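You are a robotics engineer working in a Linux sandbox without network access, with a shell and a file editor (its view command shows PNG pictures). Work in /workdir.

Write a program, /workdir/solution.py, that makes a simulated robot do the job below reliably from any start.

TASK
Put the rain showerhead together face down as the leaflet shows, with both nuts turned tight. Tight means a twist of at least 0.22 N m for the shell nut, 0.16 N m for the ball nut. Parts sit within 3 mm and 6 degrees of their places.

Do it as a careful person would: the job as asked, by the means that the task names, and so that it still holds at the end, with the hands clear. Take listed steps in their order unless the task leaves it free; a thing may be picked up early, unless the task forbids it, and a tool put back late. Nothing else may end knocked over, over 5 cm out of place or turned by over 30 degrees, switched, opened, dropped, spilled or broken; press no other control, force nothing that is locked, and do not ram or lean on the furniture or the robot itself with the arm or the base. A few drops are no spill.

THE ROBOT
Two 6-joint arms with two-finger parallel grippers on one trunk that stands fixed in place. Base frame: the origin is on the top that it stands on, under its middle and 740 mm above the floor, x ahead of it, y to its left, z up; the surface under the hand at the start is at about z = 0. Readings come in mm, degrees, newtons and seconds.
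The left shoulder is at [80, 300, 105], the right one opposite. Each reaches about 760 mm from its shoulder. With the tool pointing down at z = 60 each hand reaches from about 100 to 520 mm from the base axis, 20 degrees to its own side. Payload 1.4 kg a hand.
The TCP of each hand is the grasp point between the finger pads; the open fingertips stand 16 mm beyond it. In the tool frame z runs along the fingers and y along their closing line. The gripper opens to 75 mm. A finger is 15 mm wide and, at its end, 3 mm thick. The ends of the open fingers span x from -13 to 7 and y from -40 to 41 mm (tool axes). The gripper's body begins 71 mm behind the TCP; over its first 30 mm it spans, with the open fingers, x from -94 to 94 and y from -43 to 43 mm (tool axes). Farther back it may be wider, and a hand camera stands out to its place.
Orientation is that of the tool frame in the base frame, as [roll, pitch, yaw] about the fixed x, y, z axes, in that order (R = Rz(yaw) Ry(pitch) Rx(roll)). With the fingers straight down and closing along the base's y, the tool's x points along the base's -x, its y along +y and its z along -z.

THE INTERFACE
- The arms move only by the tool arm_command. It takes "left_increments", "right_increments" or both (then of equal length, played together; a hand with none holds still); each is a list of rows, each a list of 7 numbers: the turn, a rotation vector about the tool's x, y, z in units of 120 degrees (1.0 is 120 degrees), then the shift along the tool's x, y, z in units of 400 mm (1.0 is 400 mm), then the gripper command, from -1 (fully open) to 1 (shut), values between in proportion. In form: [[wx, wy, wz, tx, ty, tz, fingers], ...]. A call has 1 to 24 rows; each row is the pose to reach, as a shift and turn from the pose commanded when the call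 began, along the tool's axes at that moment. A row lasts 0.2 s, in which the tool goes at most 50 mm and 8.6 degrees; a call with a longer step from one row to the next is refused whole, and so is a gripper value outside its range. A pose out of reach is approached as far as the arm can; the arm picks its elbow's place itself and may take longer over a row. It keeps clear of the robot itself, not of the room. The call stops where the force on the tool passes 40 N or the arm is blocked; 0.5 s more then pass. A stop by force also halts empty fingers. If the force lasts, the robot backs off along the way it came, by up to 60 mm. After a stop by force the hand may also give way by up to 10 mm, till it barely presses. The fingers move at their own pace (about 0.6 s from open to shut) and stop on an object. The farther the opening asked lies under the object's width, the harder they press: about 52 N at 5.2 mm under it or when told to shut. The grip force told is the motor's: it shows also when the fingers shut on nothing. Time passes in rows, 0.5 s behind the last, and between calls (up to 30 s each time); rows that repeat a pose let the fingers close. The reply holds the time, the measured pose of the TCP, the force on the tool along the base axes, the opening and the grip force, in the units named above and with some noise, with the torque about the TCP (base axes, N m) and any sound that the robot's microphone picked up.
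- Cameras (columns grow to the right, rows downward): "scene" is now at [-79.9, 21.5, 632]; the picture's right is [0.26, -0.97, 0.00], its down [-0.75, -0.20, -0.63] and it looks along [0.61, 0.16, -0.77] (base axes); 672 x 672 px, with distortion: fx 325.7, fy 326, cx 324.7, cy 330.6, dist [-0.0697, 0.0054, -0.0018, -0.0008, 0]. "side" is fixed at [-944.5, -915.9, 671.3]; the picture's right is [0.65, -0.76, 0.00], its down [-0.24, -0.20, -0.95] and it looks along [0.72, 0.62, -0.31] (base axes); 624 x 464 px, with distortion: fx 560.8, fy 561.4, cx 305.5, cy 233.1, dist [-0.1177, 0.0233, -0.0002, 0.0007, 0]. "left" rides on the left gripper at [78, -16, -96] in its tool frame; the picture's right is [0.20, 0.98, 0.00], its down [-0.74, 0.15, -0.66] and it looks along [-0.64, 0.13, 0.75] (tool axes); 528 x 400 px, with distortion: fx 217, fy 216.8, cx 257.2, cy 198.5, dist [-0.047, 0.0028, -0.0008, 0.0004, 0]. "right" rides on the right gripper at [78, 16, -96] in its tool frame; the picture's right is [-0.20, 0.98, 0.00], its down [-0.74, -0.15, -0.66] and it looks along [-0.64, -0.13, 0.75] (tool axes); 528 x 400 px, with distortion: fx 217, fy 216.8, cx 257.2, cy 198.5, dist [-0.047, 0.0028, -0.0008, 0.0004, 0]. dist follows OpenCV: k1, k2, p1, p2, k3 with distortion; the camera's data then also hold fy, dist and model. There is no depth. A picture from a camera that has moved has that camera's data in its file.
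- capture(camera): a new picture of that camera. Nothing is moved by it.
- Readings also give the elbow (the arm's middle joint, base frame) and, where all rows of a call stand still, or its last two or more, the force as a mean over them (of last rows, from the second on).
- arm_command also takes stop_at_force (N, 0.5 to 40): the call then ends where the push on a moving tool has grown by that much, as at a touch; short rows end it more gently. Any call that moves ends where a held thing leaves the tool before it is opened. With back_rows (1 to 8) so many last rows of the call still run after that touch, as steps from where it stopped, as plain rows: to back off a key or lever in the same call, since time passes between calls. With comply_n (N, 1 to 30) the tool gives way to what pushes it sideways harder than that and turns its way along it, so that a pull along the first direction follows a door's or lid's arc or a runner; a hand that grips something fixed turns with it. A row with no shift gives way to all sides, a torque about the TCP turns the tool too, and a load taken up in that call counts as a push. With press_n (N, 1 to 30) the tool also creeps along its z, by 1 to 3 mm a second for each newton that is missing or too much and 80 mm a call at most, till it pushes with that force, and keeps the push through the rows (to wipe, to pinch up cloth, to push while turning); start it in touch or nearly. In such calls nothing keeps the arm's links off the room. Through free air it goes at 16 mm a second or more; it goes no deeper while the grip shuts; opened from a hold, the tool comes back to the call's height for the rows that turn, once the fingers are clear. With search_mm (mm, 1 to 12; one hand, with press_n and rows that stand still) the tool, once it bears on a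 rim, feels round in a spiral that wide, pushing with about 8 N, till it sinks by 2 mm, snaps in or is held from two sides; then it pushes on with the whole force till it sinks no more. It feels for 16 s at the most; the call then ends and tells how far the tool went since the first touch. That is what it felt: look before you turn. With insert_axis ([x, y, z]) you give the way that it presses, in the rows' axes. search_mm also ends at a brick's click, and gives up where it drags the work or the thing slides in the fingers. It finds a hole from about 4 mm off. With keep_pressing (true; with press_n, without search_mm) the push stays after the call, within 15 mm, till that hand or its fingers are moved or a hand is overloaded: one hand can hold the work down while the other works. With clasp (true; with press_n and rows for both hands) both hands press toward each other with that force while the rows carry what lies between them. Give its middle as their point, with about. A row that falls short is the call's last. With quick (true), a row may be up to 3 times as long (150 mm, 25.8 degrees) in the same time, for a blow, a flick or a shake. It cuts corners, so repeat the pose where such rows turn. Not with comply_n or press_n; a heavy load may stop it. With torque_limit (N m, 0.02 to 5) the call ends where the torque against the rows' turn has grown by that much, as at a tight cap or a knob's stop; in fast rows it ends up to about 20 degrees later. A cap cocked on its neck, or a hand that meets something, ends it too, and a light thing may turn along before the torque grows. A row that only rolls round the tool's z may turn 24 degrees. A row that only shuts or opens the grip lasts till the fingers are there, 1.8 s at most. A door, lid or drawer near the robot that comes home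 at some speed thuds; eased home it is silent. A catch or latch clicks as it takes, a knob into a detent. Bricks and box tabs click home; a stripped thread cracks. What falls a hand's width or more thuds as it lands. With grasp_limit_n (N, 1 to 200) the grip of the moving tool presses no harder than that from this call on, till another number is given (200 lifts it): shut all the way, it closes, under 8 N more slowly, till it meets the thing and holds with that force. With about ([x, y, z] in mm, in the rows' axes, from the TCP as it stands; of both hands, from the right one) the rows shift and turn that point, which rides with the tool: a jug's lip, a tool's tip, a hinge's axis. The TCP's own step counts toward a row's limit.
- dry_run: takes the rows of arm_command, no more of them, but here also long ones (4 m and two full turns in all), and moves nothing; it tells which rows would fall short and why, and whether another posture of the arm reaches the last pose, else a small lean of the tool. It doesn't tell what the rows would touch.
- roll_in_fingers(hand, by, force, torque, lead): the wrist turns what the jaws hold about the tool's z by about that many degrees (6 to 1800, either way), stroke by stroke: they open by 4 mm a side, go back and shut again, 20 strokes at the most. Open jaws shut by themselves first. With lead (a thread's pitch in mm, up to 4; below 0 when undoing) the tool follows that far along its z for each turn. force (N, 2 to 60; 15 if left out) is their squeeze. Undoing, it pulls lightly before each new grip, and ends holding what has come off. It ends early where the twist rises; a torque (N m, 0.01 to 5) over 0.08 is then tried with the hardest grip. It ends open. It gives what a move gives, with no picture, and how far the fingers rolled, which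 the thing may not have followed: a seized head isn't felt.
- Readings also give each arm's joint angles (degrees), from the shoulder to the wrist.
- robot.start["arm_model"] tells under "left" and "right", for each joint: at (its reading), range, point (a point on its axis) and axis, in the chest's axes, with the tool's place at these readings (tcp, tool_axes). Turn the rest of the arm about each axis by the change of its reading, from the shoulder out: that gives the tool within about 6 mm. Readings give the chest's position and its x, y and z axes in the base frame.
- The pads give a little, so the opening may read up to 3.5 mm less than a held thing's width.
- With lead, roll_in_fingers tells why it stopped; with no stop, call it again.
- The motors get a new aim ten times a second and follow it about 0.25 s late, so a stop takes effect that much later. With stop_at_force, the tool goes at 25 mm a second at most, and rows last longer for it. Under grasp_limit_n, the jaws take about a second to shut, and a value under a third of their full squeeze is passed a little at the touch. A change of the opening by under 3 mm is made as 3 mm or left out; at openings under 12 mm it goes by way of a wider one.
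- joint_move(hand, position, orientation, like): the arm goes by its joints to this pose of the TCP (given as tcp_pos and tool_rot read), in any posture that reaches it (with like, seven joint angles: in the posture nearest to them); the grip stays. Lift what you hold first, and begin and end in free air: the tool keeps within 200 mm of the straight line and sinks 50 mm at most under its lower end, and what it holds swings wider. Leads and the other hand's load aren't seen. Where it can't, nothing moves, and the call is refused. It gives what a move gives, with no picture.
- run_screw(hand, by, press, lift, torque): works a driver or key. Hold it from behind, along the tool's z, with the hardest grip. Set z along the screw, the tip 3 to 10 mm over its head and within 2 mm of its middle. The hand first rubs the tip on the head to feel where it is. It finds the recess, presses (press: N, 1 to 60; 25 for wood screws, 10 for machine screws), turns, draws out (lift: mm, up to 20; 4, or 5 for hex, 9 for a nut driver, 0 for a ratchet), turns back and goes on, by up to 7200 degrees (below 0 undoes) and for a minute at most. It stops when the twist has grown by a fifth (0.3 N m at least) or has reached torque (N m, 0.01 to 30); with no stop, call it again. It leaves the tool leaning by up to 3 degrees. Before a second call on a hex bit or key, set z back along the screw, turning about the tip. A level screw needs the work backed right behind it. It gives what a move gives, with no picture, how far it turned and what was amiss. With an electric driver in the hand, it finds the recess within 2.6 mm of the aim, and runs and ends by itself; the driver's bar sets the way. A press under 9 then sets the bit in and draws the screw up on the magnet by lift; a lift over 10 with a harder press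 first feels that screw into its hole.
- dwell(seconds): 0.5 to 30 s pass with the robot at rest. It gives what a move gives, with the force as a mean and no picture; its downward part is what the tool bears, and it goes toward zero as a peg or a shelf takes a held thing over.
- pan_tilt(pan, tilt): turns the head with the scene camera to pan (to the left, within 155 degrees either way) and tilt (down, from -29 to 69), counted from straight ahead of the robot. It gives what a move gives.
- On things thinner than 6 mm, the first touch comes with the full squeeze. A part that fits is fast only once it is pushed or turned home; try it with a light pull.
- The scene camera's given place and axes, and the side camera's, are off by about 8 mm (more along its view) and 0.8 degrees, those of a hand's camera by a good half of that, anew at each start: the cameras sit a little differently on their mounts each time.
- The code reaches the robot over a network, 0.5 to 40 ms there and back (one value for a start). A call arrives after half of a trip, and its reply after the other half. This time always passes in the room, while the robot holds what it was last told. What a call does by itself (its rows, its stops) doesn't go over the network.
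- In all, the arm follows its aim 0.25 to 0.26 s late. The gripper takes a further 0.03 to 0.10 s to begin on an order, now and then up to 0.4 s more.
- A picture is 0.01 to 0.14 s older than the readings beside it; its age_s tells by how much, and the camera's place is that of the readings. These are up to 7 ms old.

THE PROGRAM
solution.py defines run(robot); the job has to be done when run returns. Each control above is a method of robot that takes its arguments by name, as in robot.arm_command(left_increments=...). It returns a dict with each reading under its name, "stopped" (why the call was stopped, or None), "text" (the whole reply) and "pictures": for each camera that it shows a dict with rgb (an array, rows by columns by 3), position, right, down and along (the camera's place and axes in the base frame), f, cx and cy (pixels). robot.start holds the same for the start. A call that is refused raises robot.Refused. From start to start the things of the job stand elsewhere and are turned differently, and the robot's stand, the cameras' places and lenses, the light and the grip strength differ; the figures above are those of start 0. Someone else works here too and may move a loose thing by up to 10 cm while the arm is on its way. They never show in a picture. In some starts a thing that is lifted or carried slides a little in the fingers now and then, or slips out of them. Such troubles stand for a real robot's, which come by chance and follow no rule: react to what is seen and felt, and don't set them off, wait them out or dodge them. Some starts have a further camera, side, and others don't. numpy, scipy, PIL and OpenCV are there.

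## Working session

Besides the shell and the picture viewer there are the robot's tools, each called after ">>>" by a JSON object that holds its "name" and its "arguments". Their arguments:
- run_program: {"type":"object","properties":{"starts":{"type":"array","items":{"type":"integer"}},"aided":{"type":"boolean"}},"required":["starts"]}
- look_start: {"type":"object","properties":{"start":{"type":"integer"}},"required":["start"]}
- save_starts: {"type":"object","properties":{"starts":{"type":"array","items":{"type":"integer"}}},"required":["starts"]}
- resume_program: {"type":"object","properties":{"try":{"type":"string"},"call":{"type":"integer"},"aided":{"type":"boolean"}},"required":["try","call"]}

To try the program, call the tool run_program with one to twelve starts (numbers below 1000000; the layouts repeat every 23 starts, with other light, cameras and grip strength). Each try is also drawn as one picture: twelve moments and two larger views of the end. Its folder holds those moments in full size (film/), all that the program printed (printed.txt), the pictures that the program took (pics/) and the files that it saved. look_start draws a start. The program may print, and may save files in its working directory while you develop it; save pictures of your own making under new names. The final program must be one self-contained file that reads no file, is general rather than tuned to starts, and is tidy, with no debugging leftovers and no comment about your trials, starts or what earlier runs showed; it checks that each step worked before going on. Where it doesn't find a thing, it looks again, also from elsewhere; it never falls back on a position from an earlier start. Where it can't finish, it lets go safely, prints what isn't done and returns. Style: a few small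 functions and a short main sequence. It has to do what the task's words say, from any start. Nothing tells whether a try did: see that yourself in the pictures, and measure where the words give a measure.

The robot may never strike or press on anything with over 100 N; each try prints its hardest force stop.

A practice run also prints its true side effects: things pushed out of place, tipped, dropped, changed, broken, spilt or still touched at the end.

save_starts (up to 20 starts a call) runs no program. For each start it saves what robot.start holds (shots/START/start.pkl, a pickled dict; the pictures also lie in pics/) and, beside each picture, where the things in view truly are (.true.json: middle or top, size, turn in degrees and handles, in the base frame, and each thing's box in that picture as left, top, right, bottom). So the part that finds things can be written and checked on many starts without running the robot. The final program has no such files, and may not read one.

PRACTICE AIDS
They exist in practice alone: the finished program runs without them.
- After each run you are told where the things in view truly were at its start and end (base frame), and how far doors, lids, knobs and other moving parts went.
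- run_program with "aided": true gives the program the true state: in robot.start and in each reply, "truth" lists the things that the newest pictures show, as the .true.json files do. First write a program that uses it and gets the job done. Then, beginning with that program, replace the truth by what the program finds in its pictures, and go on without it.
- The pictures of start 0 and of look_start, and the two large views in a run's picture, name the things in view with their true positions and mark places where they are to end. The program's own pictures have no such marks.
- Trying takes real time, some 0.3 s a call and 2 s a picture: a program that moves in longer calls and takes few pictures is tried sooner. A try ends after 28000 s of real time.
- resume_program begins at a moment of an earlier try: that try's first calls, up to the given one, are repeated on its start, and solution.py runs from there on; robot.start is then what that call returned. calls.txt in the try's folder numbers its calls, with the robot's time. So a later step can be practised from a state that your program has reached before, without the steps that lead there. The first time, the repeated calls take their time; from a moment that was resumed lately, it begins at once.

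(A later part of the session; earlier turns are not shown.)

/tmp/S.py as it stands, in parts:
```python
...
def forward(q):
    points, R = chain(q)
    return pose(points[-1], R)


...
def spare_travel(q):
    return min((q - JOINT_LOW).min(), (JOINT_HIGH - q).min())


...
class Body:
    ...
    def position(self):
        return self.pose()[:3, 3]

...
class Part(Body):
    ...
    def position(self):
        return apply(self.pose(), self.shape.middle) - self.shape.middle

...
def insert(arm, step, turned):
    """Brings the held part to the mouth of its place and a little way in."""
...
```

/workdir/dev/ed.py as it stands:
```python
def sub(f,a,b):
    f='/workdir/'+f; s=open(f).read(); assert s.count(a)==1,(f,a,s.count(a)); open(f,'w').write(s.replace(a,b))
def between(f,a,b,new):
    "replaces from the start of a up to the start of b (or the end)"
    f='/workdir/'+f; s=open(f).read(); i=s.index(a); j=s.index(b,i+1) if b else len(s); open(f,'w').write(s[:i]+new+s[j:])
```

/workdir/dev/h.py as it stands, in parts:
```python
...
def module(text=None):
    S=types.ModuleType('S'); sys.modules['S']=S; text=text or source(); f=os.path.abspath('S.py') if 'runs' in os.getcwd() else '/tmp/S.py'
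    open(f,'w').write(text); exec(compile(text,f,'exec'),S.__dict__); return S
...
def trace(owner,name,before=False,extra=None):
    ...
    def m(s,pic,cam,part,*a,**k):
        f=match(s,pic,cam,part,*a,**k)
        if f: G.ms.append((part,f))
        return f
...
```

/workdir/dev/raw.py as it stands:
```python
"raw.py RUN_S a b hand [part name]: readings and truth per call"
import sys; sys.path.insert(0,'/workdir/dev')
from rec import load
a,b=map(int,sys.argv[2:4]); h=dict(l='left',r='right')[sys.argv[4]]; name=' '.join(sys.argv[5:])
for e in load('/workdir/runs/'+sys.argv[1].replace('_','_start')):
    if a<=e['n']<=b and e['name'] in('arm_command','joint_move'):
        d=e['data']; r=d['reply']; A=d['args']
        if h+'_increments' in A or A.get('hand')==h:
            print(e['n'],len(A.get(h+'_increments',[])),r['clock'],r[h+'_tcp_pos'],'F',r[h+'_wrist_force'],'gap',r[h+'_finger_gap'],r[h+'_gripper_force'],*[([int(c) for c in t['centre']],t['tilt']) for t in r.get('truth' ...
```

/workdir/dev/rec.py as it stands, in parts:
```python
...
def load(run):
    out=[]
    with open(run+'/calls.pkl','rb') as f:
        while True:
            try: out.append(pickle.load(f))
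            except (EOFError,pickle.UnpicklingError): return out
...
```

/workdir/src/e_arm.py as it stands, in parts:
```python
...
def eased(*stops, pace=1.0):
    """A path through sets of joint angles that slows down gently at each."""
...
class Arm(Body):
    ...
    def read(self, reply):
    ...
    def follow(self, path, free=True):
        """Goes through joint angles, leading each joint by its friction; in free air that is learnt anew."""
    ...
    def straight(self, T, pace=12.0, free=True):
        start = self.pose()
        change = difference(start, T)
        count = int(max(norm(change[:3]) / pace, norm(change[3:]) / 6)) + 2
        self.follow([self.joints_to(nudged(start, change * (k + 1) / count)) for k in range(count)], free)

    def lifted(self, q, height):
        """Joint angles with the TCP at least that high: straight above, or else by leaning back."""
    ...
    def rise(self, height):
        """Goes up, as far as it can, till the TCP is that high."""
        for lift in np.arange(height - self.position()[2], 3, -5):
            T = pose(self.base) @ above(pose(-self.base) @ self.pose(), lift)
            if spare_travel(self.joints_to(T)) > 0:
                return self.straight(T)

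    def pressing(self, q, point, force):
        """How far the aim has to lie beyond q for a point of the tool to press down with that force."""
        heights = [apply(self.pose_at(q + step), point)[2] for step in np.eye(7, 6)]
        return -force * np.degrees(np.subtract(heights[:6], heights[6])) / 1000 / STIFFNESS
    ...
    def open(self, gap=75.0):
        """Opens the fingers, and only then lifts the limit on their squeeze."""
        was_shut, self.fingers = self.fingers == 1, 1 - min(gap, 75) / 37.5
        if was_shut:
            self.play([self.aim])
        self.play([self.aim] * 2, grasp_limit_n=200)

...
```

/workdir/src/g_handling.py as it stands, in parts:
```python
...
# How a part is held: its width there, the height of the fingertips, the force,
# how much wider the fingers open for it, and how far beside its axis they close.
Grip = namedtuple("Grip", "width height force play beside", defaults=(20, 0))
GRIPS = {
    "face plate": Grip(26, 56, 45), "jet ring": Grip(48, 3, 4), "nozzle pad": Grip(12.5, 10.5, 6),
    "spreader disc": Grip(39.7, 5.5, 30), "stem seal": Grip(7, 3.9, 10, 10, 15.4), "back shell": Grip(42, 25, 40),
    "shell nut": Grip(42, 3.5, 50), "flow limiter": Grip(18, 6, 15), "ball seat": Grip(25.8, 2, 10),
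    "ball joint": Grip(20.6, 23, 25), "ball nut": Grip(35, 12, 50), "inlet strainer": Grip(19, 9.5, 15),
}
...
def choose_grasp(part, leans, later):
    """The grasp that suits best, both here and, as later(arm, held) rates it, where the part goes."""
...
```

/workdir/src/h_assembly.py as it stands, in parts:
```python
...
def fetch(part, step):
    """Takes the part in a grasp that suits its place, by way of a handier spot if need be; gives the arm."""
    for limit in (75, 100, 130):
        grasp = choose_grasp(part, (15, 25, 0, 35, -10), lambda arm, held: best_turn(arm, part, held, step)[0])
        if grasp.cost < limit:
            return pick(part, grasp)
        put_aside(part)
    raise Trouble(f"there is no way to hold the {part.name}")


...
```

```bash
cd /workdir/dev && cat jets.py | cut -c1-200; cat > /tmp/q.py <<'E'
import sys; sys.path.insert(0,'/workdir/dev')
from h import *
from rec import load
import re
S=module()
for run in sorted(glob.glob('/workdir/runs/05[678]_*')):
    L=open(run+'/trace.txt').read().split('\n'); a=[int(l.split()[0]) for l in L if '>insert' in l and 'jet_ring' in l]; b=[int(l.split()[0]) for l in L if 'CHECKPOINT' in l and 'nozzle' in l]
    if not a or not b: continue
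    hand=[l for l in L if '>insert' in l][0].split()[3]; hand='left' if hand=='L' else 'right'
    b=[int(l.split()[0]) for l in L if ('>inspect' in l or '>recover' in l) and int(l.split()[0])>a[0]]
    M=[e['data'] for e in load(run) if e['name']=='move' and a[0]<=e['n']<=b[0] and e['data']['hand']==hand]
    lean=lambda q:np.degrees(np.arcsin(-S.forward(q)[2,0]))
    print(run[-9:],hand[0],' '.join(f"{lean(m['q']):.0f}" for m in M),'| q',M[-1]['q'].round(),f"spare {S.spare_travel(M[-1]['q']):.0f}")
E
python /tmp/q.py
```

```text
"jet ring dips: gap and force before/after, true offset before, tilt after"
import sys,re,glob,numpy as np
from rec import load
from scipy.spatial.transform import Rotation as Ro
for f in sorted(sum([glob.glob(f'/workdir/runs/{a}_*/trace.txt') for a in sys.argv[1:]],[])):
    L=open(f).read().split('\n'); E=None; on=0
    for i,l in enumerate(L):
        if '>insert' in l: on='jet' in l; k=0
        elif re.search('>slide|>set_down|>take|!',l): on=0
        elif on and ' dip ' in l:
            n=int(l[:4]); hand='left' if ' dip L' in l else 'right'; k+=1
            E=E or {e['n']:e['data']['reply'] for e in load(f[:-10]) if e['name'] in('arm_command','joint_move')}
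            a=E[max(m for m in E if m<n)]; b=E[n]; T=lambda r,s:([t for t in r['truth'] if t['name']==s]+[dict(centre=[0,0,0],tilt=-1)])[0]
            M=Ro.from_euler('xyz',a[hand+'_tool_rot'],degrees=True).as_matrix(); u=lambda v:v*[1,1,0]/np.linalg.norm(v[:2])
            d=np.subtract(T(a,'jet ring')['centre'],T(a,'face plate')['centre']); m=np.subtract(b[hand+'_tcp_pos'],a[hand+'_tcp_pos']); mp=np.subtract(T(b,'face plate')['centre'],T(a,'face plate')['ce
            print(f"{f[14:-10]:14s}{hand[0]}{k} lean{180-np.degrees(np.arccos(M[2,2])):3.0f} gap {a[hand+'_finger_gap']:.1f}>{b[hand+'_finger_gap']:.1f} F{a[hand+'_gripper_force']:4.1f}>{b[hand+'_grip
6_start89 l 15 12 12 12 1 -7 | q [-58.  35.  82.  70.   3.  -5.] spare 17
6_start90 l 13 10 11 9 | q [-59.  19. 104.  48.   1.   2.] spare 39
6_start91 r 15 13 14 14 3 -1 | q [ 61.  28.  91.  62.  -2. -12.] spare 26
6_start92 l 30 28 31 30 29 29 | q [-64.   6. 121.  24.  -3.  -6.] spare 51
6_start93 l 19 16 11 11 2 | q [-63.  30.  89.  60.   2.   9.] spare 28
6_start94 r 16 12 14 13 4 3 | q [61. 25. 96. 56. -0. -4.] spare 32
6_start95 r 17 15 18 11 | q [ 60.  19. 104.  46.  -1.   4.] spare 42
6_start96 r 25 25 23 21 21 | q [ 60.   8. 119.  32.  -1.   5.] spare 53
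6_start97 r 12 12 9 3 3 | q [57. 24. 98. 56. -1.  7.] spare 32
6_start98 l 16 13 12 14 | q [-60.  14. 110.  42.   0.  -4.] spare 46
6_start99 l 24 21 14 12 13 6 | q [-60.  22.  99.  53.  -2.   1.] spare 35
_start100 l 38 35 34 28 | q [-63.   5. 123.  24.  -3. -10.] spare 49
_start101 r 17 17 17 15 13 5 | q [63. 24. 97. 54.  1. -7.] spare 34
_start102 r 15 16 13 13 5 | q [59. 23. 98. 54. -0.  5.] spare 34
_start103 r 14 12 4 1 -3 -3 | q [60. 32. 87. 65. -1. -9.] spare 22
_start104 l 15 13 5 3 3 1 | q [-62.  27.  93.  59.  -1.   1.] spare 29
_start105 r 13 13 12 13 13 13 11 14 10 | q [ 59.  19. 105.  47.  -2.  -3.] spare 40
_start106 l 13 12 13 11 14 13 | q [-60.  16. 108.  43.   1.  12.] spare 45
_start107 l 15 12 22 20 19 19 | q [-61.  11. 115.  35.   0.  -6.] spare 52
_start108 l 15 12 13 10 | q [-59.  18. 104.  48.   1.   2.] spare 40
_start109 l 18 16 16 16 | q [-62.  15. 109.  40.   2. -10.] spare 47
7_start94 r 16 13 4 2 -1 -1 | q [60. 30. 88. 62.  1. -0.] spare 25
_start105 r 13 13 10 8 3 2 | q [59. 25. 96. 58. -2. -4.] spare 30
_start110 l 17 14 4 2 -1 -18 | q [-63.  52.  57.  89.  -0.   8.] spare -2
_start111 l 38 36 36 35 | q [-60.  -2. 134.  13.   4.   3.] spare 38
_start112 l 14 15 12 3 1 -7 -8 | q [-61.  36.  81.  72.   1.   9.] spare 16
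_start113 l 13 10 14 12 | q [-59.  16. 108.  44.  -1.  -0.] spare 43
_start114 r 14 12 14 14 | q [ 60.  15. 110.  42.  -3.  -7.] spare 46
_start115 l 40 40 37 35 39 36 | q [-63.  -1. 130.  14.  -0.   0.] spare 42
_start116 l 17 21 18 10 8 | q [-63.  20.  88.  65.   0.   5.] spare 23
_start117 r 15 15 13 1 -1 -2 -5 | q [60. 33. 86. 66.  1. -0.] spare 21
_start118 r 15 13 9 7 | q [60. 22. 99. 51. -0.  6.] spare 36
_start119 r 26 26 23 25 24 | q [ 60.   6. 122.  28.   1.   4.] spare 50
```

```bash
cd /workdir && cat > /tmp/e.py <<'E'
import sys; sys.path.insert(0,'/workdir/dev')
from ed import *
sub('src/e_arm.py','''        """Goes up, as far as it can, till the TCP is that high."""
''','''        """Goes up till the TCP is about that high, in a straight line as far as it can."""
''')
sub('src/e_arm.py','''                return self.straight(T)
''','''                self.straight(T)
                break
        if self.position()[2] < height - 25:
            self.follow(eased(self.q, self.lifted(self.q, height)))
''')
sub('src/g_handling.py','''# how much wider the fingers open for it, and how far beside its axis they close.
Grip = namedtuple("Grip", "width height force play beside", defaults=(20, 0))''','''# how much wider the fingers open for it, how far beside its axis they close, and the lean that suits best.
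Grip = namedtuple("Grip", "width height force play beside lean", defaults=(20, 0, 15))''')
sub('src/g_handling.py','Grip(48, 3, 4)','Grip(48, 3, 4, lean=28)')
sub('src/h_assembly.py','''    for limit in (75, 100, 130):
        grasp = choose_grasp(part, (15, 25, 0, 35, -10), lambda''','''    leans = [GRIPS[part.name].lean + more for more in (0, 10, -15, 20, -25)]
    for limit in (75, 100, 130):
        grasp = choose_grasp(part, leans, lambda''')
E
python /tmp/e.py; cd dev; ./T 058_116 132 216 170 | grep -v " look " | head -60; ./T 058_118 822 852 170 | grep -v " look " | head -30
```

```text
 132 158 travel L [228.8 4.1 111.5] [3] [-0.1 2.5 -1. ]
 134 161 travel R [393.7 -165. 131.7] [2] [2.5 1.1 1.6]
 134 161 watch R 76 [2] [128.7 -270.5 160.4]
 136 161 load 0.68/3/121 0.67/1/121 0.67/1/121 [0.5 -0.1 -0.4 -0.1 -0. 0. ]
 136 161 >insert L jet_ring 340
 142 166 load 0.46/24/121 0.72/6/121 0.71/2/88 [1.1 -0.5 -0.1 -3.8 -7.9 -0.5]
 145 171 dip L [229. 2.2 96.2] [2.1 -0.2 20.4] 9 = -9.09 [1] [-9.1 0.2 0.3] [-2.7 4.8 -0.6] jet ring: est [229.4 2.8 70.8] tilt 1.8 true [227 -1 75] y-94 t18
 147 171 load #0.36/2/98 #0.36/1/98 #0.41/16/68 [0. 0. 0. 0. 0. 0.]
 147 171 >slide_home L jet_ring 340
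 148 174 TEXT stopped in row 9 (left hand): the held thing left the tool; the commanded pose is now the measured one
 149 175 !slide_home Trouble('the left arm stopped: stopped in row 9 (left hand): the held thing left the tool; the commanded pose is now the measured one')
 149 175 >recover . jet_ring
 153 180 travel R [249.3 -316.6 140. ] [3] [-9.6 -1.8 2.5]
 159 189 travel L [249.3 316.6 140. ] [2] [0.4 1.6 -2.7]
 161 191 travel L [264.4 155.8 127.1] [2] [1. -1.3 -1. ]
 161 191 watch L 76 [2] [-74.2 205.6 157.6]
 163 193 travel R [254.5 -156.7 131.7] [2] [-2. 4.6 0.3]
 163 193 watch R 76 [2] [-76.3 -203.8 159.4]
 165 193 find_in_place jet_ring jet_ring [0] (2.19,67.20,22.14) TRUE r 1.4 z [60.0, 89.0] y-94 t19 plate [227.0, -2.0] y-84
 165 193 >search .
 167 198 travel L [249.3 316.6 140. ] [2] [1.6 0.6 0.8]
 169 201 travel R [249.3 -316.6 140. ] [2] [2.1 -0.2 -1.1]
 169 201 >fit jet_ring jet_ring
 171 201 choose_grasp jet_ring (15,25,0,35,-10) . = (19.09,-75.52,15,L) [2]
 171 201 >take_hold jet_ring (19.09,-75.52,15,L)
 174 204 travel L [227.6 4.3 117.2] [3] [0.6 -2.2 -0.6]
 180 209 dip L [228.7 5.8 89.4] [1.2 0. 16. ] = 1.40 [1] [1.4 0.2 -0.3] [-0.3 3.1 0.9] 
 181 210 dip L [228.7 5.8 89.4] [1.2 0. 16. ] = -0.36 [1] [-0.4 0.3 -0.3] [-1.4 3.1 -0.8] 
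 182 213 shut L 4 [1] 47.30 5.30
 182 213 take_hold = L [11]
 184 214 load 0.70/1/127 0.70/0/127 0.70/0/127 [-0.5 0.5 -0. 1.3 0.8 -0.1]
 186 217 travel L [227.7 -0.6 109.9] [2] [-0.8 0.7 -0.4]
 188 220 travel R [384.3 -146.6 131.6] [2] [1.6 -2.6 -0.2]
 188 220 watch R 76 [2] [119.5 -256. 159. ]
 190 220 load 0.72/0/127 0.72/0/127 0.55/2/86 [-0. 0. -0.1 -0.1 -0.3 0. ]
 190 220 >insert L jet_ring 320
 195 225 load 0.73/0/127 0.72/0/127 0.55/19/69 [-0. 0. 0. 0. 0. 0.]
 199 230 dip L [227.3 -0.8 95. ] [1.6 -0. 19.4] 9 = -8.23 [1] [-8.3 -0.1 0. ] [-1.6 4.4 -1.7] jet ring: est [228.5 3. 71.7] tilt 1.3 true [226 -2 72] y-131 t8
 201 230 load 0.60/8/110 0.59/2/110 0.57/20/59 [0.2 -0.3 1.3 -2.3 -2.9 0.4]
 201 230 >slide_home L jet_ring 320
 204 232 load #0.39/17/80 0.54/16/80 0.64/8/53 [-0.3 -0.9 -7.7 -10.7 -8.4 7. ]
 207 237 press L [225. -7.1 31.5] [-0.5 -0.8 25.6] 7 = -3.73 [2] [-3. -0.1 -0.1] jet ring: est [228.7 2.6 9. ] tilt 0.8 true [226 -5 22] y-132 t7
 209 239 >inspect L jet_ring jet_ring
 212 241 find_in_place jet_ring jet_ring [0] (1.84,3.21,7.49) TRUE r 1.0 z [3.0, 12.0] y-132 t0 plate [226.0, -5.0] y-84
 212 241 !fit Trouble('the jet ring does not sit right')
 212 241 >recover . jet_ring

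 824 940 dip R [533.6 -148.9 22.5] [1.2 0. 16. ] = 6.84 [1] [6.8 1.6 -0.4] [1.3 1.4 2.5] 
 825 941 dip R [533.6 -148.9 22.5] [1.2 0. 16. ] = 4.00 [1] [3.9 2. -0.3] [0.1 0.1 2.8] 
 826 943 dip R [533.6 -148.9 22.5] [1.2 0. 16. ] = 0.84 [1] [0.7 2. -0.3] [-1. -0.6 2.3] 
 827 946 shut R 15 [1] 16.90 14.10
 827 946 take_hold = R [16]
 829 947 load 0.72/1/56 [-0.5 0.2 -0.5 0.3 1.9 -0. ]
 832 955 travel R [229.3 5.9 110.3] [3] [0.6 -0.9 -1.3]
 834 958 travel L [404.2 173.7 129.1] [2] [2. 1.3 0.5]
 834 958 watch L 76 [2] [136.7 291.1 158.6]
 836 958 load 0.56/2/56 0.56/0/56 0.56/0/56 [-0.2 0. 0.1 -0. 1.2 -0. ]
 836 958 >insert R flow_limiter 120
 839 960 load 0.63/1/56 0.63/1/56 0.64/0/56 [-0.3 -0.1 0.2 -0.2 0.4 -0.4]
 846 968 dip R [228. 2.8 96.1] [3.7 0.4 19.3] 9 = -2.62 [1] [-2.7 0.4 0.3] [-2.7 -6.6 3. ] flow limiter: est [229.3 5.2 79.5] tilt 1.3 true [228 5 80] y50 t2
 848 971 press R [228. 2.8 96.1] [3.7 0.4 19.3] 6 = -2.42 [2] [-2.2 0.4 0.4] flow limiter: est [229.2 5.3 80. ] tilt 1.2 true [228 6 80] y50 t2
 850 971 load 0.54/0/48 0.54/0/48 #0.37/6/24 [0. -0.1 0.2 -0.3 -0.6 0. ]
 850 971 !insert Trouble('the flow limiter sits too high in the fingers')
 850 971 >recover . flow_limiter
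```

```bash
cd /workdir && (python dev/fake.py 14 & python dev/fake.py 21 0.01; wait) | grep done; cp -r src bak/src_059
```

```text
14 done 16  881  727 TIME real 26.75 cpu 27.00
21 done 16 1024  828 TIME real 31.23 cpu 30.99
```

>>> {"name": "run_program", "arguments": {"starts": [115,120,121,122,123,124,125,126,127,128,129], "aided": true}}

```text
start 115: the program ran to its end; ended at 1390 s after 1151 calls; force stops 0; side effects: none; picture: runs/059_start115/film.png
truly, at the start (base frame, mm): face plate middle [323.0, 190.0, 38.0], turned -17.0 degrees; nozzle pad middle [359.0, 17.0, 10.0], turned -28.0 degrees; nozzle pad middle [315.0, -261.0, 10.0], turned -72.0 degrees; nozzle pad middle [401.0, -191.0, 10.0], turned 173.0 degrees; nozzle pad middle [211.0, -181.0, 10.0], turned -58.0 degrees; nozzle pad middle [508.0, -92.0, 10.0], turned 169.0 degrees; nozzle pad middle [224.0, 28.0, 10.0], turned -143.0 degrees; jet ring middle [471.0, 76.0, 4.0], turned -144.0 degrees; spreader disc middle [208.0, 426.0, 7.0], turned -156.0 degrees; stem seal middle [196.0, -78.0, 4.0], turned 14.0 degrees; back shell middle [317.0, 733.0, 17.0], turned 1.0 degrees; flow limiter middle [490.0, -3.0, 6.0], turned -94.0 degrees; ball seat middle [551.0, -188.0, 5.0], turned 93.0 degrees; ball joint middle [471.0, 449.0, 20.0], turned 122.0 degrees; inlet strainer middle [286.0, 608.0, 8.0], turned -172.0 degrees; shell nut middle [524.0, 317.0, 5.0], turned -86.0 degrees
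truly, at the end (base frame, mm): face plate middle [232.0, 5.0, 38.0], turned 120.0 degrees; nozzle pad middle [208.0, 48.0, 13.0], turned 120.0 degrees; nozzle pad middle [256.0, -38.0, 13.0], turned -60.0 degrees; nozzle pad middle [258.0, 48.0, 13.0], turned 60.0 degrees; nozzle pad middle [182.0, 6.0, 13.0], turned -180.0 degrees; nozzle pad middle [282.0, 4.0, 13.0], turned 0.0 degrees; jet ring middle [232.0, 5.0, 7.0], turned -9.0 degrees; spreader disc middle [233.0, 5.0, 19.0], turned -122.0 degrees; stem seal middle [233.0, 5.0, 30.0], turned -168.0 degrees; back shell middle [232.0, 5.0, 31.0], turned 59.0 degrees; flow limiter middle [232.0, 5.0, 74.0], turned 139.0 degrees; ball seat middle [233.0, 5.0, 81.0], turned 37.0 degrees; ball joint middle [233.0, 5.0, 101.0], turned -74.0 degrees; inlet strainer middle [234.0, 4.0, 121.0], turned 50.0 degrees; shell nut middle [232.0, 5.0, 54.0], turned 25.0 degrees; ball nut middle [232.0, 5.0, 83.0], turned -51.0 degrees
jet ring: the left arm stopped: stopped in row 7 (left hand): the held thing left the tool; the commanded pose is now the measured one
nozzle pad: the right arm stopped: stopped in row 10 (right hand): the held thing left the tool; the commanded pose is now the measured one
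inlet strainer: the inlet strainer is not where it was

start 120: the program ran to its end; ended at 1346 s after 1744 calls; force stops 0; side effects: none; picture: runs/059_start120/film.png
truly, at the start (base frame, mm): face plate middle [339.0, 66.0, 38.0], turned 174.0 degrees; nozzle pad middle [489.0, 117.0, 10.0], turned -169.0 degrees; nozzle pad middle [308.0, -93.0, 10.0], turned 104.0 degrees; nozzle pad middle [516.0, -262.0, 10.0], turned 154.0 degrees; nozzle pad middle [489.0, 312.0, 10.0], turned 132.0 degrees; nozzle pad middle [448.0, -151.0, 10.0], turned -139.0 degrees; nozzle pad middle [328.0, -189.0, 10.0], turned 113.0 degrees; jet ring middle [144.0, 25.0, 4.0], turned -153.0 degrees; spreader disc middle [326.0, 288.0, 7.0], turned 5.0 degrees; stem seal middle [461.0, -52.0, 4.0], turned 166.0 degrees; back shell middle [262.0, 530.0, 17.0], turned -84.0 degrees; flow limiter middle [210.0, -152.0, 6.0], turned -37.0 degrees; ball seat middle [117.0, -128.0, 5.0], turned -9.0 degrees; ball joint middle [454.0, 199.0, 20.0], turned 158.0 degrees; inlet strainer middle [249.0, 657.0, 8.0], turned 82.0 degrees; shell nut middle [209.0, 228.0, 5.0], turned -73.0 degrees
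truly, at the end (base frame, mm): face plate middle [230.0, -3.0, 38.0], turned 154.0 degrees; nozzle pad middle [226.0, 47.0, 13.0], turned 94.0 degrees; nozzle pad middle [271.0, 24.0, 13.0], turned 34.0 degrees; nozzle pad middle [188.0, -30.0, 13.0], turned -147.0 degrees; nozzle pad middle [274.0, -25.0, 13.0], turned -25.0 degrees; nozzle pad middle [233.0, -53.0, 13.0], turned -87.0 degrees; nozzle pad middle [186.0, 18.0, 13.0], turned 154.0 degrees; jet ring middle [230.0, -3.0, 7.0], turned 179.0 degrees; spreader disc middle [230.0, -2.0, 19.0], turned -25.0 degrees; stem seal middle [230.0, -3.0, 30.0], turned -180.0 degrees; back shell middle [230.0, -3.0, 31.0], turned 174.0 degrees; flow limiter middle [210.0, -152.0, 6.0], turned -37.0 degrees; ball seat middle [117.0, -128.0, 5.0], turned -9.0 degrees; ball joint middle [454.0, 199.0, 20.0], turned 158.0 degrees; inlet strainer middle [249.0, 657.0, 8.0], turned 82.0 degrees; shell nut middle [133.0, 271.0, 5.0], turned -74.0 degrees
spreader disc: the left arm stopped: stopped in row 4 (left hand): the held thing left the tool; the commanded pose is now the measured one
stem seal: the stem seal sits too high in the fingers
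shell nut: the shell nut is not where it was
shell nut: the shell nut is out of reach
shell nut: the shell nut is out of reach
shell nut: the shell nut is out of reach
shell nut: the shell nut is nowhere to be seen
shell nut: the shell nut is nowhere to be seen
shell nut: the shell nut is nowhere to be seen
shell nut: the shell nut is nowhere to be seen
shell nut: the shell nut is nowhere to be seen
Not fitted: shell nut, flow limiter, ball seat, ball joint, ball nut, inlet strainer

start 121: the program ran to its end; ended at 1306 s after 1027 calls; force stops 0; side effects: none; picture: runs/059_start121/film.png
truly, at the start (base frame, mm): face plate middle [488.0, 188.0, 38.0], turned -99.0 degrees; nozzle pad middle [327.0, 4.0, 10.0], turned -144.0 degrees; nozzle pad middle [216.0, -334.0, 10.0], turned 85.0 degrees; nozzle pad middle [402.0, -297.0, 10.0], turned 170.0 degrees; nozzle pad middle [446.0, -128.0, 10.0], turned 64.0 degrees; nozzle pad middle [317.0, 157.0, 10.0], turned -137.0 degrees; nozzle pad middle [551.0, 44.0, 10.0], turned 4.0 degrees; jet ring middle [199.0, 54.0, 4.0], turned 114.0 degrees; spreader disc middle [304.0, 400.0, 7.0], turned 87.0 degrees; stem seal middle [228.0, -230.0, 4.0], turned -77.0 degrees; back shell middle [589.0, 484.0, 17.0], turned 158.0 degrees; flow limiter middle [287.0, -83.0, 6.0], turned -168.0 degrees; ball seat middle [275.0, -158.0, 5.0], turned -74.0 degrees; ball joint middle [323.0, 250.0, 20.0], turned -70.0 degrees; inlet strainer middle [151.0, 593.0, 8.0], turned -164.0 degrees; shell nut middle [197.0, 220.0, 5.0], turned 1.0 degrees
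truly, at the end (base frame, mm): face plate middle [234.0, 17.0, 38.0], turned 36.0 degrees; nozzle pad middle [229.0, 66.0, 13.0], turned 96.0 degrees; nozzle pad middle [278.0, -3.0, 13.0], turned -24.0 degrees; nozzle pad middle [195.0, -12.0, 13.0], turned -144.0 degrees; nozzle pad middle [240.0, -32.0, 13.0], turned -84.0 degrees; nozzle pad middle [274.0, 46.0, 13.0], turned 38.0 degrees; nozzle pad middle [189.0, 36.0, 13.0], turned 155.0 degrees; spreader disc middle [233.0, 17.0, 19.0], turned -144.0 degrees; stem seal middle [234.0, 17.0, 30.0], turned 179.0 degrees; back shell middle [234.0, 17.0, 31.0], turned -104.0 degrees; ball seat middle [234.0, 16.0, 81.0], turned -154.0 degrees; ball joint middle [234.0, 16.0, 101.0], turned 123.0 degrees; inlet strainer middle [233.0, 16.0, 121.0], turned 47.0 degrees; shell nut middle [234.0, 17.0, 54.0], turned 110.0 degrees; ball nut middle [234.0, 17.0, 83.0], turned 99.0 degrees

start 122: the program ran to its end; ended at 1621 s after 1307 calls; force stops 0; side effects: none; picture: runs/059_start122/film.png
truly, at the start (base frame, mm): face plate middle [306.0, 202.0, 38.0], turned 13.0 degrees; nozzle pad middle [267.0, -21.0, 10.0], turned 60.0 degrees; nozzle pad middle [333.0, -146.0, 10.0], turned -110.0 degrees; nozzle pad middle [93.0, -87.0, 10.0], turned -161.0 degrees; nozzle pad middle [452.0, -18.0, 10.0], turned -140.0 degrees; nozzle pad middle [200.0, 39.0, 10.0], turned -39.0 degrees; nozzle pad middle [254.0, -113.0, 10.0], turned -53.0 degrees; jet ring middle [399.0, 60.0, 4.0], turned -100.0 degrees; spreader disc middle [348.0, 483.0, 7.0], turned 145.0 degrees; stem seal middle [581.0, 211.0, 4.0], turned -73.0 degrees; back shell middle [707.0, 427.0, 17.0], turned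 -143.0 degrees; flow limiter middle [159.0, -49.0, 6.0], turned -67.0 degrees; ball seat middle [106.0, -199.0, 5.0], turned 144.0 degrees; ball joint middle [464.0, 188.0, 20.0], turned -51.0 degrees; inlet strainer middle [526.0, 413.0, 8.0], turned -148.0 degrees; shell nut middle [490.0, 281.0, 5.0], turned 83.0 degrees
truly, at the end (base frame, mm): face plate middle [239.0, 17.0, 38.0], turned 156.0 degrees; nozzle pad middle [245.0, -33.0, 13.0], turned -83.0 degrees; nozzle pad middle [235.0, 67.0, 13.0], turned 95.0 degrees; nozzle pad middle [279.0, 47.0, 13.0], turned 36.0 degrees; nozzle pad middle [285.0, -4.0, 13.0], turned -24.0 degrees; nozzle pad middle [200.0, -12.0, 13.0], turned -144.0 degrees; nozzle pad middle [195.0, 37.0, 13.0], turned 156.0 degrees; jet ring middle [240.0, 16.0, 7.0], turned 56.0 degrees; spreader disc middle [239.0, 17.0, 19.0], turned -144.0 degrees; stem seal middle [239.0, 17.0, 30.0], turned 66.0 degrees; back shell middle [239.0, 17.0, 31.0], turned -23.0 degrees; flow limiter middle [240.0, 17.0, 74.0], turned -34.0 degrees; ball seat middle [239.0, 16.0, 81.0], turned 35.0 degrees; ball joint middle [239.0, 17.0, 101.0], turned -179.0 degrees; inlet strainer middle [239.0, 17.0, 121.0], turned 151.0 degrees; shell nut middle [239.0, 17.0, 54.0], turned -172.0 degrees
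stem seal: the stem seal sits too high in the fingers
flow limiter: the left arm stopped: stopped in row 16 (left hand): the held thing left the tool; the commanded pose is now the measured one
ball joint: the left arm stopped: stopped in row 17 (left hand): the held thing left the tool; the commanded pose is now the measured one

start 123: the program ran to its end; ended at 1185 s after 970 calls; force stops 0; side effects: none; picture: runs/059_start123/film.png
truly, at the start (base frame, mm): face plate middle [370.0, 185.0, 38.0], turned -96.0 degrees; nozzle pad middle [248.0, -21.0, 10.0], turned 93.0 degrees; nozzle pad middle [241.0, 261.0, 10.0], turned -156.0 degrees; nozzle pad middle [426.0, -158.0, 10.0], turned -75.0 degrees; nozzle pad middle [155.0, 145.0, 10.0], turned 177.0 degrees; nozzle pad middle [361.0, -59.0, 10.0], turned -141.0 degrees; nozzle pad middle [360.0, 35.0, 10.0], turned 147.0 degrees; jet ring middle [502.0, 316.0, 4.0], turned 112.0 degrees; spreader disc middle [189.0, 438.0, 7.0], turned -177.0 degrees; stem seal middle [483.0, -26.0, 4.0], turned 132.0 degrees; back shell middle [420.0, 508.0, 17.0], turned -12.0 degrees; flow limiter middle [457.0, 71.0, 6.0], turned -36.0 degrees; ball seat middle [170.0, 56.0, 5.0], turned 117.0 degrees; ball joint middle [343.0, 379.0, 20.0], turned 114.0 degrees; inlet strainer middle [306.0, 340.0, 8.0], turned 82.0 degrees; shell nut middle [503.0, 167.0, 5.0], turned 110.0 degrees
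truly, at the end (base frame, mm): face plate middle [231.0, 12.0, 38.0], turned 36.0 degrees; nozzle pad middle [191.0, -16.0, 13.0], turned -144.0 degrees; nozzle pad middle [186.0, 32.0, 13.0], turned 157.0 degrees; nozzle pad middle [226.0, 62.0, 13.0], turned 95.0 degrees; nozzle pad middle [276.0, -9.0, 13.0], turned -24.0 degrees; nozzle pad middle [271.0, 42.0, 13.0], turned 37.0 degrees; nozzle pad middle [236.0, -37.0, 13.0], turned -84.0 degrees; jet ring middle [230.0, 13.0, 7.0], turned -141.0 degrees; spreader disc middle [231.0, 12.0, 19.0], turned -144.0 degrees; stem seal middle [231.0, 13.0, 30.0], turned -30.0 degrees; back shell middle [231.0, 12.0, 31.0], turned 64.0 degrees; flow limiter middle [230.0, 12.0, 74.0], turned 177.0 degrees; ball seat middle [231.0, 12.0, 81.0], turned -12.0 degrees; ball joint middle [231.0, 12.0, 101.0], turned -75.0 degrees; inlet strainer middle [231.0, 13.0, 121.0], turned 9.0 degrees; shell nut middle [231.0, 12.0, 54.0], turned -138.0 degrees

start 124: the program ran to its end; ended at 1306 s after 1077 calls; force stops 0; side effects: none; picture: runs/059_start124/film.png
truly, at the start (base frame, mm): face plate middle [316.0, 131.0, 38.0], turned 82.0 degrees; nozzle pad middle [520.0, -157.0, 10.0], turned -108.0 degrees; nozzle pad middle [289.0, 315.0, 10.0], turned 136.0 degrees; nozzle pad middle [331.0, -51.0, 10.0], turned -105.0 degrees; nozzle pad middle [489.0, 78.0, 10.0], turned 94.0 degrees; nozzle pad middle [340.0, -165.0, 10.0], turned -17.0 degrees; nozzle pad middle [359.0, -262.0, 10.0], turned 93.0 degrees; jet ring middle [112.0, -66.0, 4.0], turned -8.0 degrees; spreader disc middle [325.0, 480.0, 7.0], turned 21.0 degrees; stem seal middle [212.0, -20.0, 4.0], turned 73.0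 degrees; back shell middle [594.0, 569.0, 17.0], turned 177.0 degrees; flow limiter middle [212.0, -226.0, 6.0], turned 104.0 degrees; ball seat middle [389.0, 9.0, 5.0], turned 137.0 degrees; ball joint middle [539.0, 143.0, 20.0], turned 138.0 degrees; inlet strainer middle [432.0, 140.0, 8.0], turned 37.0 degrees; shell nut middle [447.0, 243.0, 5.0], turned -87.0 degrees
truly, at the end (base frame, mm): face plate middle [225.0, 12.0, 38.0], turned -111.0 degrees; nozzle pad middle [244.0, 58.0, 13.0], turned 69.0 degrees; nozzle pad middle [194.0, 50.0, 13.0], turned 130.0 degrees; nozzle pad middle [275.0, 19.0, 13.0], turned 9.0 degrees; nozzle pad middle [209.0, -35.0, 13.0], turned -111.0 degrees; nozzle pad middle [257.0, -26.0, 13.0], turned -51.0 degrees; jet ring middle [225.0, 12.0, 7.0], turned -179.0 degrees; spreader disc middle [226.0, 12.0, 19.0], turned 129.0 degrees; stem seal middle [225.0, 11.0, 30.0], turned -78.0 degrees; back shell middle [226.0, 11.0, 31.0], turned -74.0 degrees; ball seat middle [225.0, 12.0, 81.0], turned 46.0 degrees; ball joint middle [226.0, 12.0, 101.0], turned 2.0 degrees; inlet strainer middle [226.0, 12.0, 121.0], turned 11.0 degrees; shell nut middle [225.0, 12.0, 54.0], turned 54.0 degrees; ball nut middle [225.0, 12.0, 83.0], turned 129.0 degrees
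stem seal: the stem seal sits too high in the fingers

start 125: the program ran to its end; ended at 1452 s after 1174 calls; force stops 0; side effects: none; picture: runs/059_start125/film.png
truly, at the start (base frame, mm): face plate middle [270.0, 83.0, 38.0], turned -101.0 degrees; nozzle pad middle [469.0, -135.0, 10.0], turned -162.0 degrees; nozzle pad middle [210.0, -76.0, 10.0], turned -56.0 degrees; nozzle pad middle [376.0, -112.0, 10.0], turned 17.0 degrees; nozzle pad middle [441.0, -311.0, 10.0], turned 65.0 degrees; nozzle pad middle [585.0, -163.0, 10.0], turned -4.0 degrees; nozzle pad middle [491.0, -227.0, 10.0], turned 80.0 degrees; jet ring middle [275.0, -257.0, 4.0], turned 105.0 degrees; spreader disc middle [228.0, 372.0, 7.0], turned 129.0 degrees; stem seal middle [559.0, 181.0, 4.0], turned 60.0 degrees; back shell middle [640.0, 456.0, 17.0], turned 91.0 degrees; flow limiter middle [576.0, -306.0, 6.0], turned -93.0 degrees; ball seat middle [567.0, 59.0, 5.0], turned -47.0 degrees; ball joint middle [464.0, 18.0, 20.0], turned 110.0 degrees; inlet strainer middle [391.0, 97.0, 8.0], turned 125.0 degrees; shell nut middle [473.0, 158.0, 5.0], turned 24.0 degrees
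truly, at the end (base frame, mm): face plate middle [243.0, -1.0, 38.0], turned 69.0 degrees; nozzle pad middle [261.0, 45.0, 13.0], turned 70.0 degrees; nozzle pad middle [193.0, -9.0, 13.0], turned -171.0 degrees; nozzle pad middle [225.0, -47.0, 13.0], turned -111.0 degrees; nozzle pad middle [273.0, -39.0, 13.0], turned -51.0 degrees; nozzle pad middle [211.0, 38.0, 13.0], turned 129.0 degrees; nozzle pad middle [291.0, 6.0, 13.0], turned 10.0 degrees; jet ring middle [242.0, -2.0, 7.0], turned -5.0 degrees; spreader disc middle [243.0, -1.0, 19.0], turned -173.0 degrees; back shell middle [243.0, -1.0, 31.0], turned -116.0 degrees; flow limiter middle [242.0, -1.0, 74.0], turned -129.0 degrees; ball seat middle [243.0, -2.0, 81.0], turned 167.0 degrees; ball joint middle [243.0, -2.0, 101.0], turned -41.0 degrees; inlet strainer middle [243.0, -2.0, 121.0], turned 162.0 degrees; shell nut middle [243.0, -1.0, 54.0], turned 148.0 degrees; ball nut middle [243.0, -1.0, 83.0], turned -80.0 degrees
jet ring: the jet ring is not where it was
stem seal: the left arm stopped: stopped in row 12 (left hand): the held thing left the tool; the commanded pose is now the measured one
back shell: the left arm stopped: stopped in row 11 (left hand): the held thing left the tool; the commanded pose is now the measured one
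flow limiter: the flow limiter sits too high in the fingers
inlet strainer: the inlet strainer is not where it was

start 126: the program ran to its end; ended at 1273 s after 1038 calls; force stops 0; side effects: none; picture: runs/059_start126/film.png
truly, at the start (base frame, mm): face plate middle [327.0, -167.0, 38.0], turned 9.0 degrees; nozzle pad middle [516.0, -254.0, 10.0], turned -161.0 degrees; nozzle pad middle [226.0, -382.0, 10.0], turned -5.0 degrees; nozzle pad middle [538.0, -583.0, 10.0], turned -90.0 degrees; nozzle pad middle [459.0, -387.0, 10.0], turned -168.0 degrees; nozzle pad middle [379.0, -310.0, 10.0], turned 89.0 degrees; nozzle pad middle [302.0, -578.0, 10.0], turned -83.0 degrees; jet ring middle [322.0, -476.0, 4.0], turned 6.0 degrees; spreader disc middle [140.0, -115.0, 7.0], turned -87.0 degrees; stem seal middle [437.0, -504.0, 4.0], turned -3.0 degrees; back shell middle [472.0, 200.0, 17.0], turned -68.0 degrees; flow limiter middle [544.0, -165.0, 6.0], turned -157.0 degrees; ball seat middle [529.0, -333.0, 5.0], turned -50.0 degrees; ball joint middle [463.0, -87.0, 20.0], turned 4.0 degrees; inlet strainer middle [191.0, 296.0, 8.0], turned 55.0 degrees; shell nut middle [361.0, 21.0, 5.0], turned 168.0 degrees
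truly, at the end (base frame, mm): face plate middle [224.0, 3.0, 38.0], turned -146.0 degrees; nozzle pad middle [265.0, 32.0, 13.0], turned 35.0 degrees; nozzle pad middle [182.0, -24.0, 13.0], turned -146.0 degrees; nozzle pad middle [269.0, -18.0, 13.0], turned -26.0 degrees; nozzle pad middle [221.0, 53.0, 13.0], turned 94.0 degrees; nozzle pad middle [227.0, -46.0, 13.0], turned -86.0 degrees; nozzle pad middle [180.0, 25.0, 13.0], turned 155.0 degrees; jet ring middle [223.0, 3.0, 7.0], turned -83.0 degrees; spreader disc middle [224.0, 3.0, 19.0], turned 94.0 degrees; stem seal middle [224.0, 3.0, 30.0], turned -108.0 degrees; back shell middle [224.0, 3.0, 31.0], turned 48.0 degrees; flow limiter middle [223.0, 3.0, 74.0], turned 134.0 degrees; ball seat middle [223.0, 3.0, 81.0], turned -108.0 degrees; ball joint middle [224.0, 2.0, 101.0], turned -72.0 degrees; inlet strainer middle [224.0, 2.0, 121.0], turned 44.0 degrees; shell nut middle [224.0, 3.0, 54.0], turned -43.0 degrees
nozzle pad: the nozzle pad does not sit right

start 127: the program ran to its end; ended at 1201 s after 977 calls; force stops 0; side effects: none; picture: runs/059_start127/film.png
truly, at the start (base frame, mm): face plate middle [191.0, 31.0, 38.0], turned 91.0 degrees; nozzle pad middle [259.0, -164.0, 10.0], turned -128.0 degrees; nozzle pad middle [432.0, -319.0, 10.0], turned 112.0 degrees; nozzle pad middle [410.0, 121.0, 10.0], turned 48.0 degrees; nozzle pad middle [264.0, 221.0, 10.0], turned -16.0 degrees; nozzle pad middle [483.0, -136.0, 10.0], turned 69.0 degrees; nozzle pad middle [449.0, -12.0, 10.0], turned 151.0 degrees; jet ring middle [501.0, 297.0, 4.0], turned -59.0 degrees; spreader disc middle [344.0, 409.0, 7.0], turned 101.0 degrees; stem seal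 middle [520.0, 60.0, 4.0], turned -93.0 degrees; back shell middle [549.0, 572.0, 17.0], turned 1.0 degrees; flow limiter middle [521.0, -30.0, 6.0], turned 154.0 degrees; ball seat middle [124.0, -195.0, 5.0], turned 72.0 degrees; ball joint middle [512.0, 184.0, 20.0], turned 57.0 degrees; inlet strainer middle [398.0, 665.0, 8.0], turned 43.0 degrees; shell nut middle [479.0, 406.0, 5.0], turned 109.0 degrees
truly, at the end (base frame, mm): face plate middle [234.0, 16.0, 38.0], turned -93.0 degrees; nozzle pad middle [193.0, 43.0, 13.0], turned 147.0 degrees; nozzle pad middle [233.0, -34.0, 13.0], turned -92.0 degrees; nozzle pad middle [278.0, 38.0, 13.0], turned 27.0 degrees; nozzle pad middle [191.0, -7.0, 13.0], turned -153.0 degrees; nozzle pad middle [276.0, -12.0, 13.0], turned -33.0 degrees; jet ring middle [235.0, 16.0, 7.0], turned 51.0 degrees; spreader disc middle [235.0, 15.0, 19.0], turned -153.0 degrees; stem seal middle [235.0, 15.0, 30.0], turned 57.0 degrees; back shell middle [235.0, 16.0, 31.0], turned 87.0 degrees; ball seat middle [234.0, 15.0, 81.0], turned -19.0 degrees; ball joint middle [234.0, 15.0, 101.0], turned -121.0 degrees; inlet strainer middle [235.0, 16.0, 121.0], turned -73.0 degrees; shell nut middle [234.0, 16.0, 54.0], turned -172.0 degrees; ball nut middle [234.0, 16.0, 83.0], turned -73.0 degrees
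nozzle pad: the nozzle pad is not where it was

start 128: the program ran to its end; ended at 1367 s after 1113 calls; force stops 0; side effects: none; picture: runs/059_start128/film.png
truly, at the start (base frame, mm): face plate middle [418.0, 245.0, 38.0], turned -14.0 degrees; nozzle pad middle [269.0, 127.0, 10.0], turned 145.0 degrees; nozzle pad middle [332.0, -129.0, 10.0], turned 88.0 degrees; nozzle pad middle [211.0, -151.0, 10.0], turned -127.0 degrees; nozzle pad middle [562.0, 162.0, 10.0], turned 153.0 degrees; nozzle pad middle [393.0, -59.0, 10.0], turned -95.0 degrees; nozzle pad middle [522.0, -162.0, 10.0], turned 8.0 degrees; jet ring middle [492.0, -71.0, 4.0], turned 59.0 degrees; spreader disc middle [204.0, 500.0, 7.0], turned 125.0 degrees; stem seal middle [201.0, 232.0, 4.0], turned 120.0 degrees; back shell middle [553.0, 727.0, 17.0], turned 141.0 degrees; flow limiter middle [373.0, -234.0, 6.0], turned -136.0 degrees; ball seat middle [120.0, 149.0, 5.0], turned -25.0 degrees; ball joint middle [408.0, 361.0, 20.0], turned 119.0 degrees; inlet strainer middle [548.0, 304.0, 8.0], turned -42.0 degrees; shell nut middle [227.0, 347.0, 5.0], turned 40.0 degrees
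truly, at the end (base frame, mm): face plate middle [228.0, 8.0, 38.0], turned 114.0 degrees; nozzle pad middle [248.0, -38.0, 13.0], turned -67.0 degrees; nozzle pad middle [277.0, 2.0, 13.0], turned -6.0 degrees; nozzle pad middle [258.0, 48.0, 13.0], turned 53.0 degrees; nozzle pad middle [179.0, 14.0, 13.0], turned 173.0 degrees; nozzle pad middle [209.0, 54.0, 13.0], turned 113.0 degrees; nozzle pad middle [198.0, -32.0, 13.0], turned -126.0 degrees; jet ring middle [229.0, 8.0, 7.0], turned -85.0 degrees; spreader disc middle [229.0, 8.0, 19.0], turned 173.0 degrees; stem seal middle [229.0, 7.0, 30.0], turned -109.0 degrees; back shell middle [229.0, 7.0, 31.0], turned -144.0 degrees; ball joint middle [229.0, 7.0, 101.0], turned -66.0 degrees; inlet strainer middle [229.0, 7.0, 121.0], turned -108.0 degrees; shell nut middle [228.0, 8.0, 54.0], turned 105.0 degrees; ball nut middle [228.0, 8.0, 83.0], turned 160.0 degrees
nozzle pad: the nozzle pad is not at its place
spreader disc: the spreader disc does not sit right

start 129: the program ran to its end; ended at 1383 s after 1167 calls; force stops 0; side effects: none; picture: runs/059_start129/film.png
truly, at the start (base frame, mm): face plate middle [436.0, 119.0, 38.0], turned -148.0 degrees; nozzle pad middle [332.0, 339.0, 10.0], turned -37.0 degrees; nozzle pad middle [363.0, 236.0, 10.0], turned 61.0 degrees; nozzle pad middle [378.0, -266.0, 10.0], turned 106.0 degrees; nozzle pad middle [325.0, -156.0, 10.0], turned 152.0 degrees; nozzle pad middle [299.0, -35.0, 10.0], turned 110.0 degrees; nozzle pad middle [155.0, -119.0, 10.0], turned 18.0 degrees; jet ring middle [196.0, -11.0, 4.0], turned -116.0 degrees; spreader disc middle [442.0, 438.0, 7.0], turned 11.0 degrees; stem seal middle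 [116.0, 85.0, 4.0], turned 62.0 degrees; back shell middle [822.0, 379.0, 17.0], turned 140.0 degrees; flow limiter middle [431.0, -35.0, 6.0], turned 148.0 degrees; ball seat middle [72.0, -60.0, 5.0], turned -12.0 degrees; ball joint middle [629.0, 438.0, 20.0], turned -111.0 degrees; inlet strainer middle [674.0, 508.0, 8.0], turned -144.0 degrees; shell nut middle [556.0, 222.0, 5.0], turned 67.0 degrees
truly, at the end (base frame, mm): face plate middle [230.0, 10.0, 38.0], turned -9.0 degrees; nozzle pad middle [212.0, 55.0, 13.0], turned 111.0 degrees; nozzle pad middle [199.0, -30.0, 13.0], turned -129.0 degrees; nozzle pad middle [261.0, 49.0, 13.0], turned 52.0 degrees; nozzle pad middle [279.0, 3.0, 13.0], turned -8.0 degrees; nozzle pad middle [248.0, -36.0, 13.0], turned -69.0 degrees; nozzle pad middle [181.0, 17.0, 13.0], turned 172.0 degrees; jet ring middle [230.0, 9.0, 7.0], turned 51.0 degrees; spreader disc middle [230.0, 9.0, 19.0], turned 111.0 degrees; stem seal middle [230.0, 9.0, 30.0], turned -103.0 degrees; back shell middle [229.0, 10.0, 31.0], turned -108.0 degrees; flow limiter middle [230.0, 9.0, 74.0], turned 66.0 degrees; ball joint middle [229.0, 9.0, 101.0], turned 60.0 degrees; inlet strainer middle [229.0, 10.0, 121.0], turned 130.0 degrees; shell nut middle [230.0, 10.0, 54.0], turned 173.0 degrees; ball nut middle [230.0, 10.0, 83.0], turned -11.0 degrees
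nozzle pad: the nozzle pad is not where it was
```

```bash
cd /workdir/dev; n=$(grep ">fit shell_nut" ../runs/059_start120/trace.txt | head -1 | awk '{print $1}'); echo $n; ./T 059_120 $n $((n+45)) 170 | head -40; python raw.py 059_120 $((n-3)) $((n+12)) l "shell nut" | cut -c1-150 | head -12; ls ../runs/059_start120 | grep pkl | tr '\n' ' '
```

```text
609
 609 708 look L faplat:0.65/1
 609 708 look R #faplat:0.36/3
 609 708 look L
 609 708 find_in_place back_shell back_shell [0] (0.56,0.86,0.21) TRUE r 0.0 z [14.0, 49.0] y174 t0 plate [230.0, -3.0] y154
 609 708 CHECKPOINT 609 shell nut
 609 708 >fit shell_nut shell_nut
 610 708 choose_grasp shell_nut (15,25,0,35,-10) . = (8.86,4.31,15,L) [1]
 610 708 >take_hold shell_nut (8.86,4.31,15,L)
 612 714 travel R [249.3 -316.6 140. ] [2] [1.2 0.7 -0.2]
 616 718 travel L [213.2 224.5 56. ] [4] [1.5 -2.2 1.8]
 618 719 look L bajoin:0.77/1
 618 719 look L #shnut:0.12/0/c0.0
 618 719 look L #shnut:0.12/1/c0.0
 618 719 FORGET shell nut: est [208.3 228.6 5.2] tilt 0.0 true [133 271 5] y-74 t0
 618 719 CHECKPOINT 618 dump
 618 719 !take_hold Trouble('the shell nut is not where it was')
 618 719 >recover . shell_nut
 622 724 travel L [249.3 316.6 140. ] [2] [-0.2 1.3 0.7]
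 625 724 look S bashel:0.78/4
 627 724 look S baseat:0.85/0 fllimi:0.81/0
 627 724 FOUND shell nut: est [132.7 271.9 5.1] tilt 0.0 true [133 271 5] y-74 t0
 627 724 >search .
 627 724 >fit shell_nut shell_nut

606 2 706.8 [234.5, 2.0, 57.3] F [-1.0, 2.3, -1.9] gap 56.0 0.1 ([209, 228, 5], 0)
607 6 708.5 [235.0, 1.5, 86.2] F [0.0, -0.2, -4.3] gap 56.0 0.0 ([209, 228, 5], 0)
616 15 717.5 [216.8, 224.6, 57.1] F [3.8, -0.7, 3.0] gap 56.0 0.1 ([133, 271, 5], 0)
617 2 719.0 [216.9, 224.7, 57.1] F [0.5, 0.1, -0.3] gap 75.0 0.0 ([133, 271, 5], 0)
619 2 720.0 [216.9, 224.7, 57.1] F [0.8, -0.2, 0.0] gap 75.0 0.0 ([133, 271, 5], 0)
620 5 721.6 [219.3, 223.7, 67.9] F [-3.7, 1.9, -2.8] gap 75.0 0.1 ([133, 271, 5], 0)
calls.pkl ck_0.pkl ck_166.pkl ck_213.pkl ck_249.pkl ck_293.pkl ck_340.pkl ck_380.pkl ck_417.pkl ck_488.pkl ck_563.pkl ck_609.pkl dump_1070.pkl dump_618.pkl dump_770.pkl dump_921.pkl 
```

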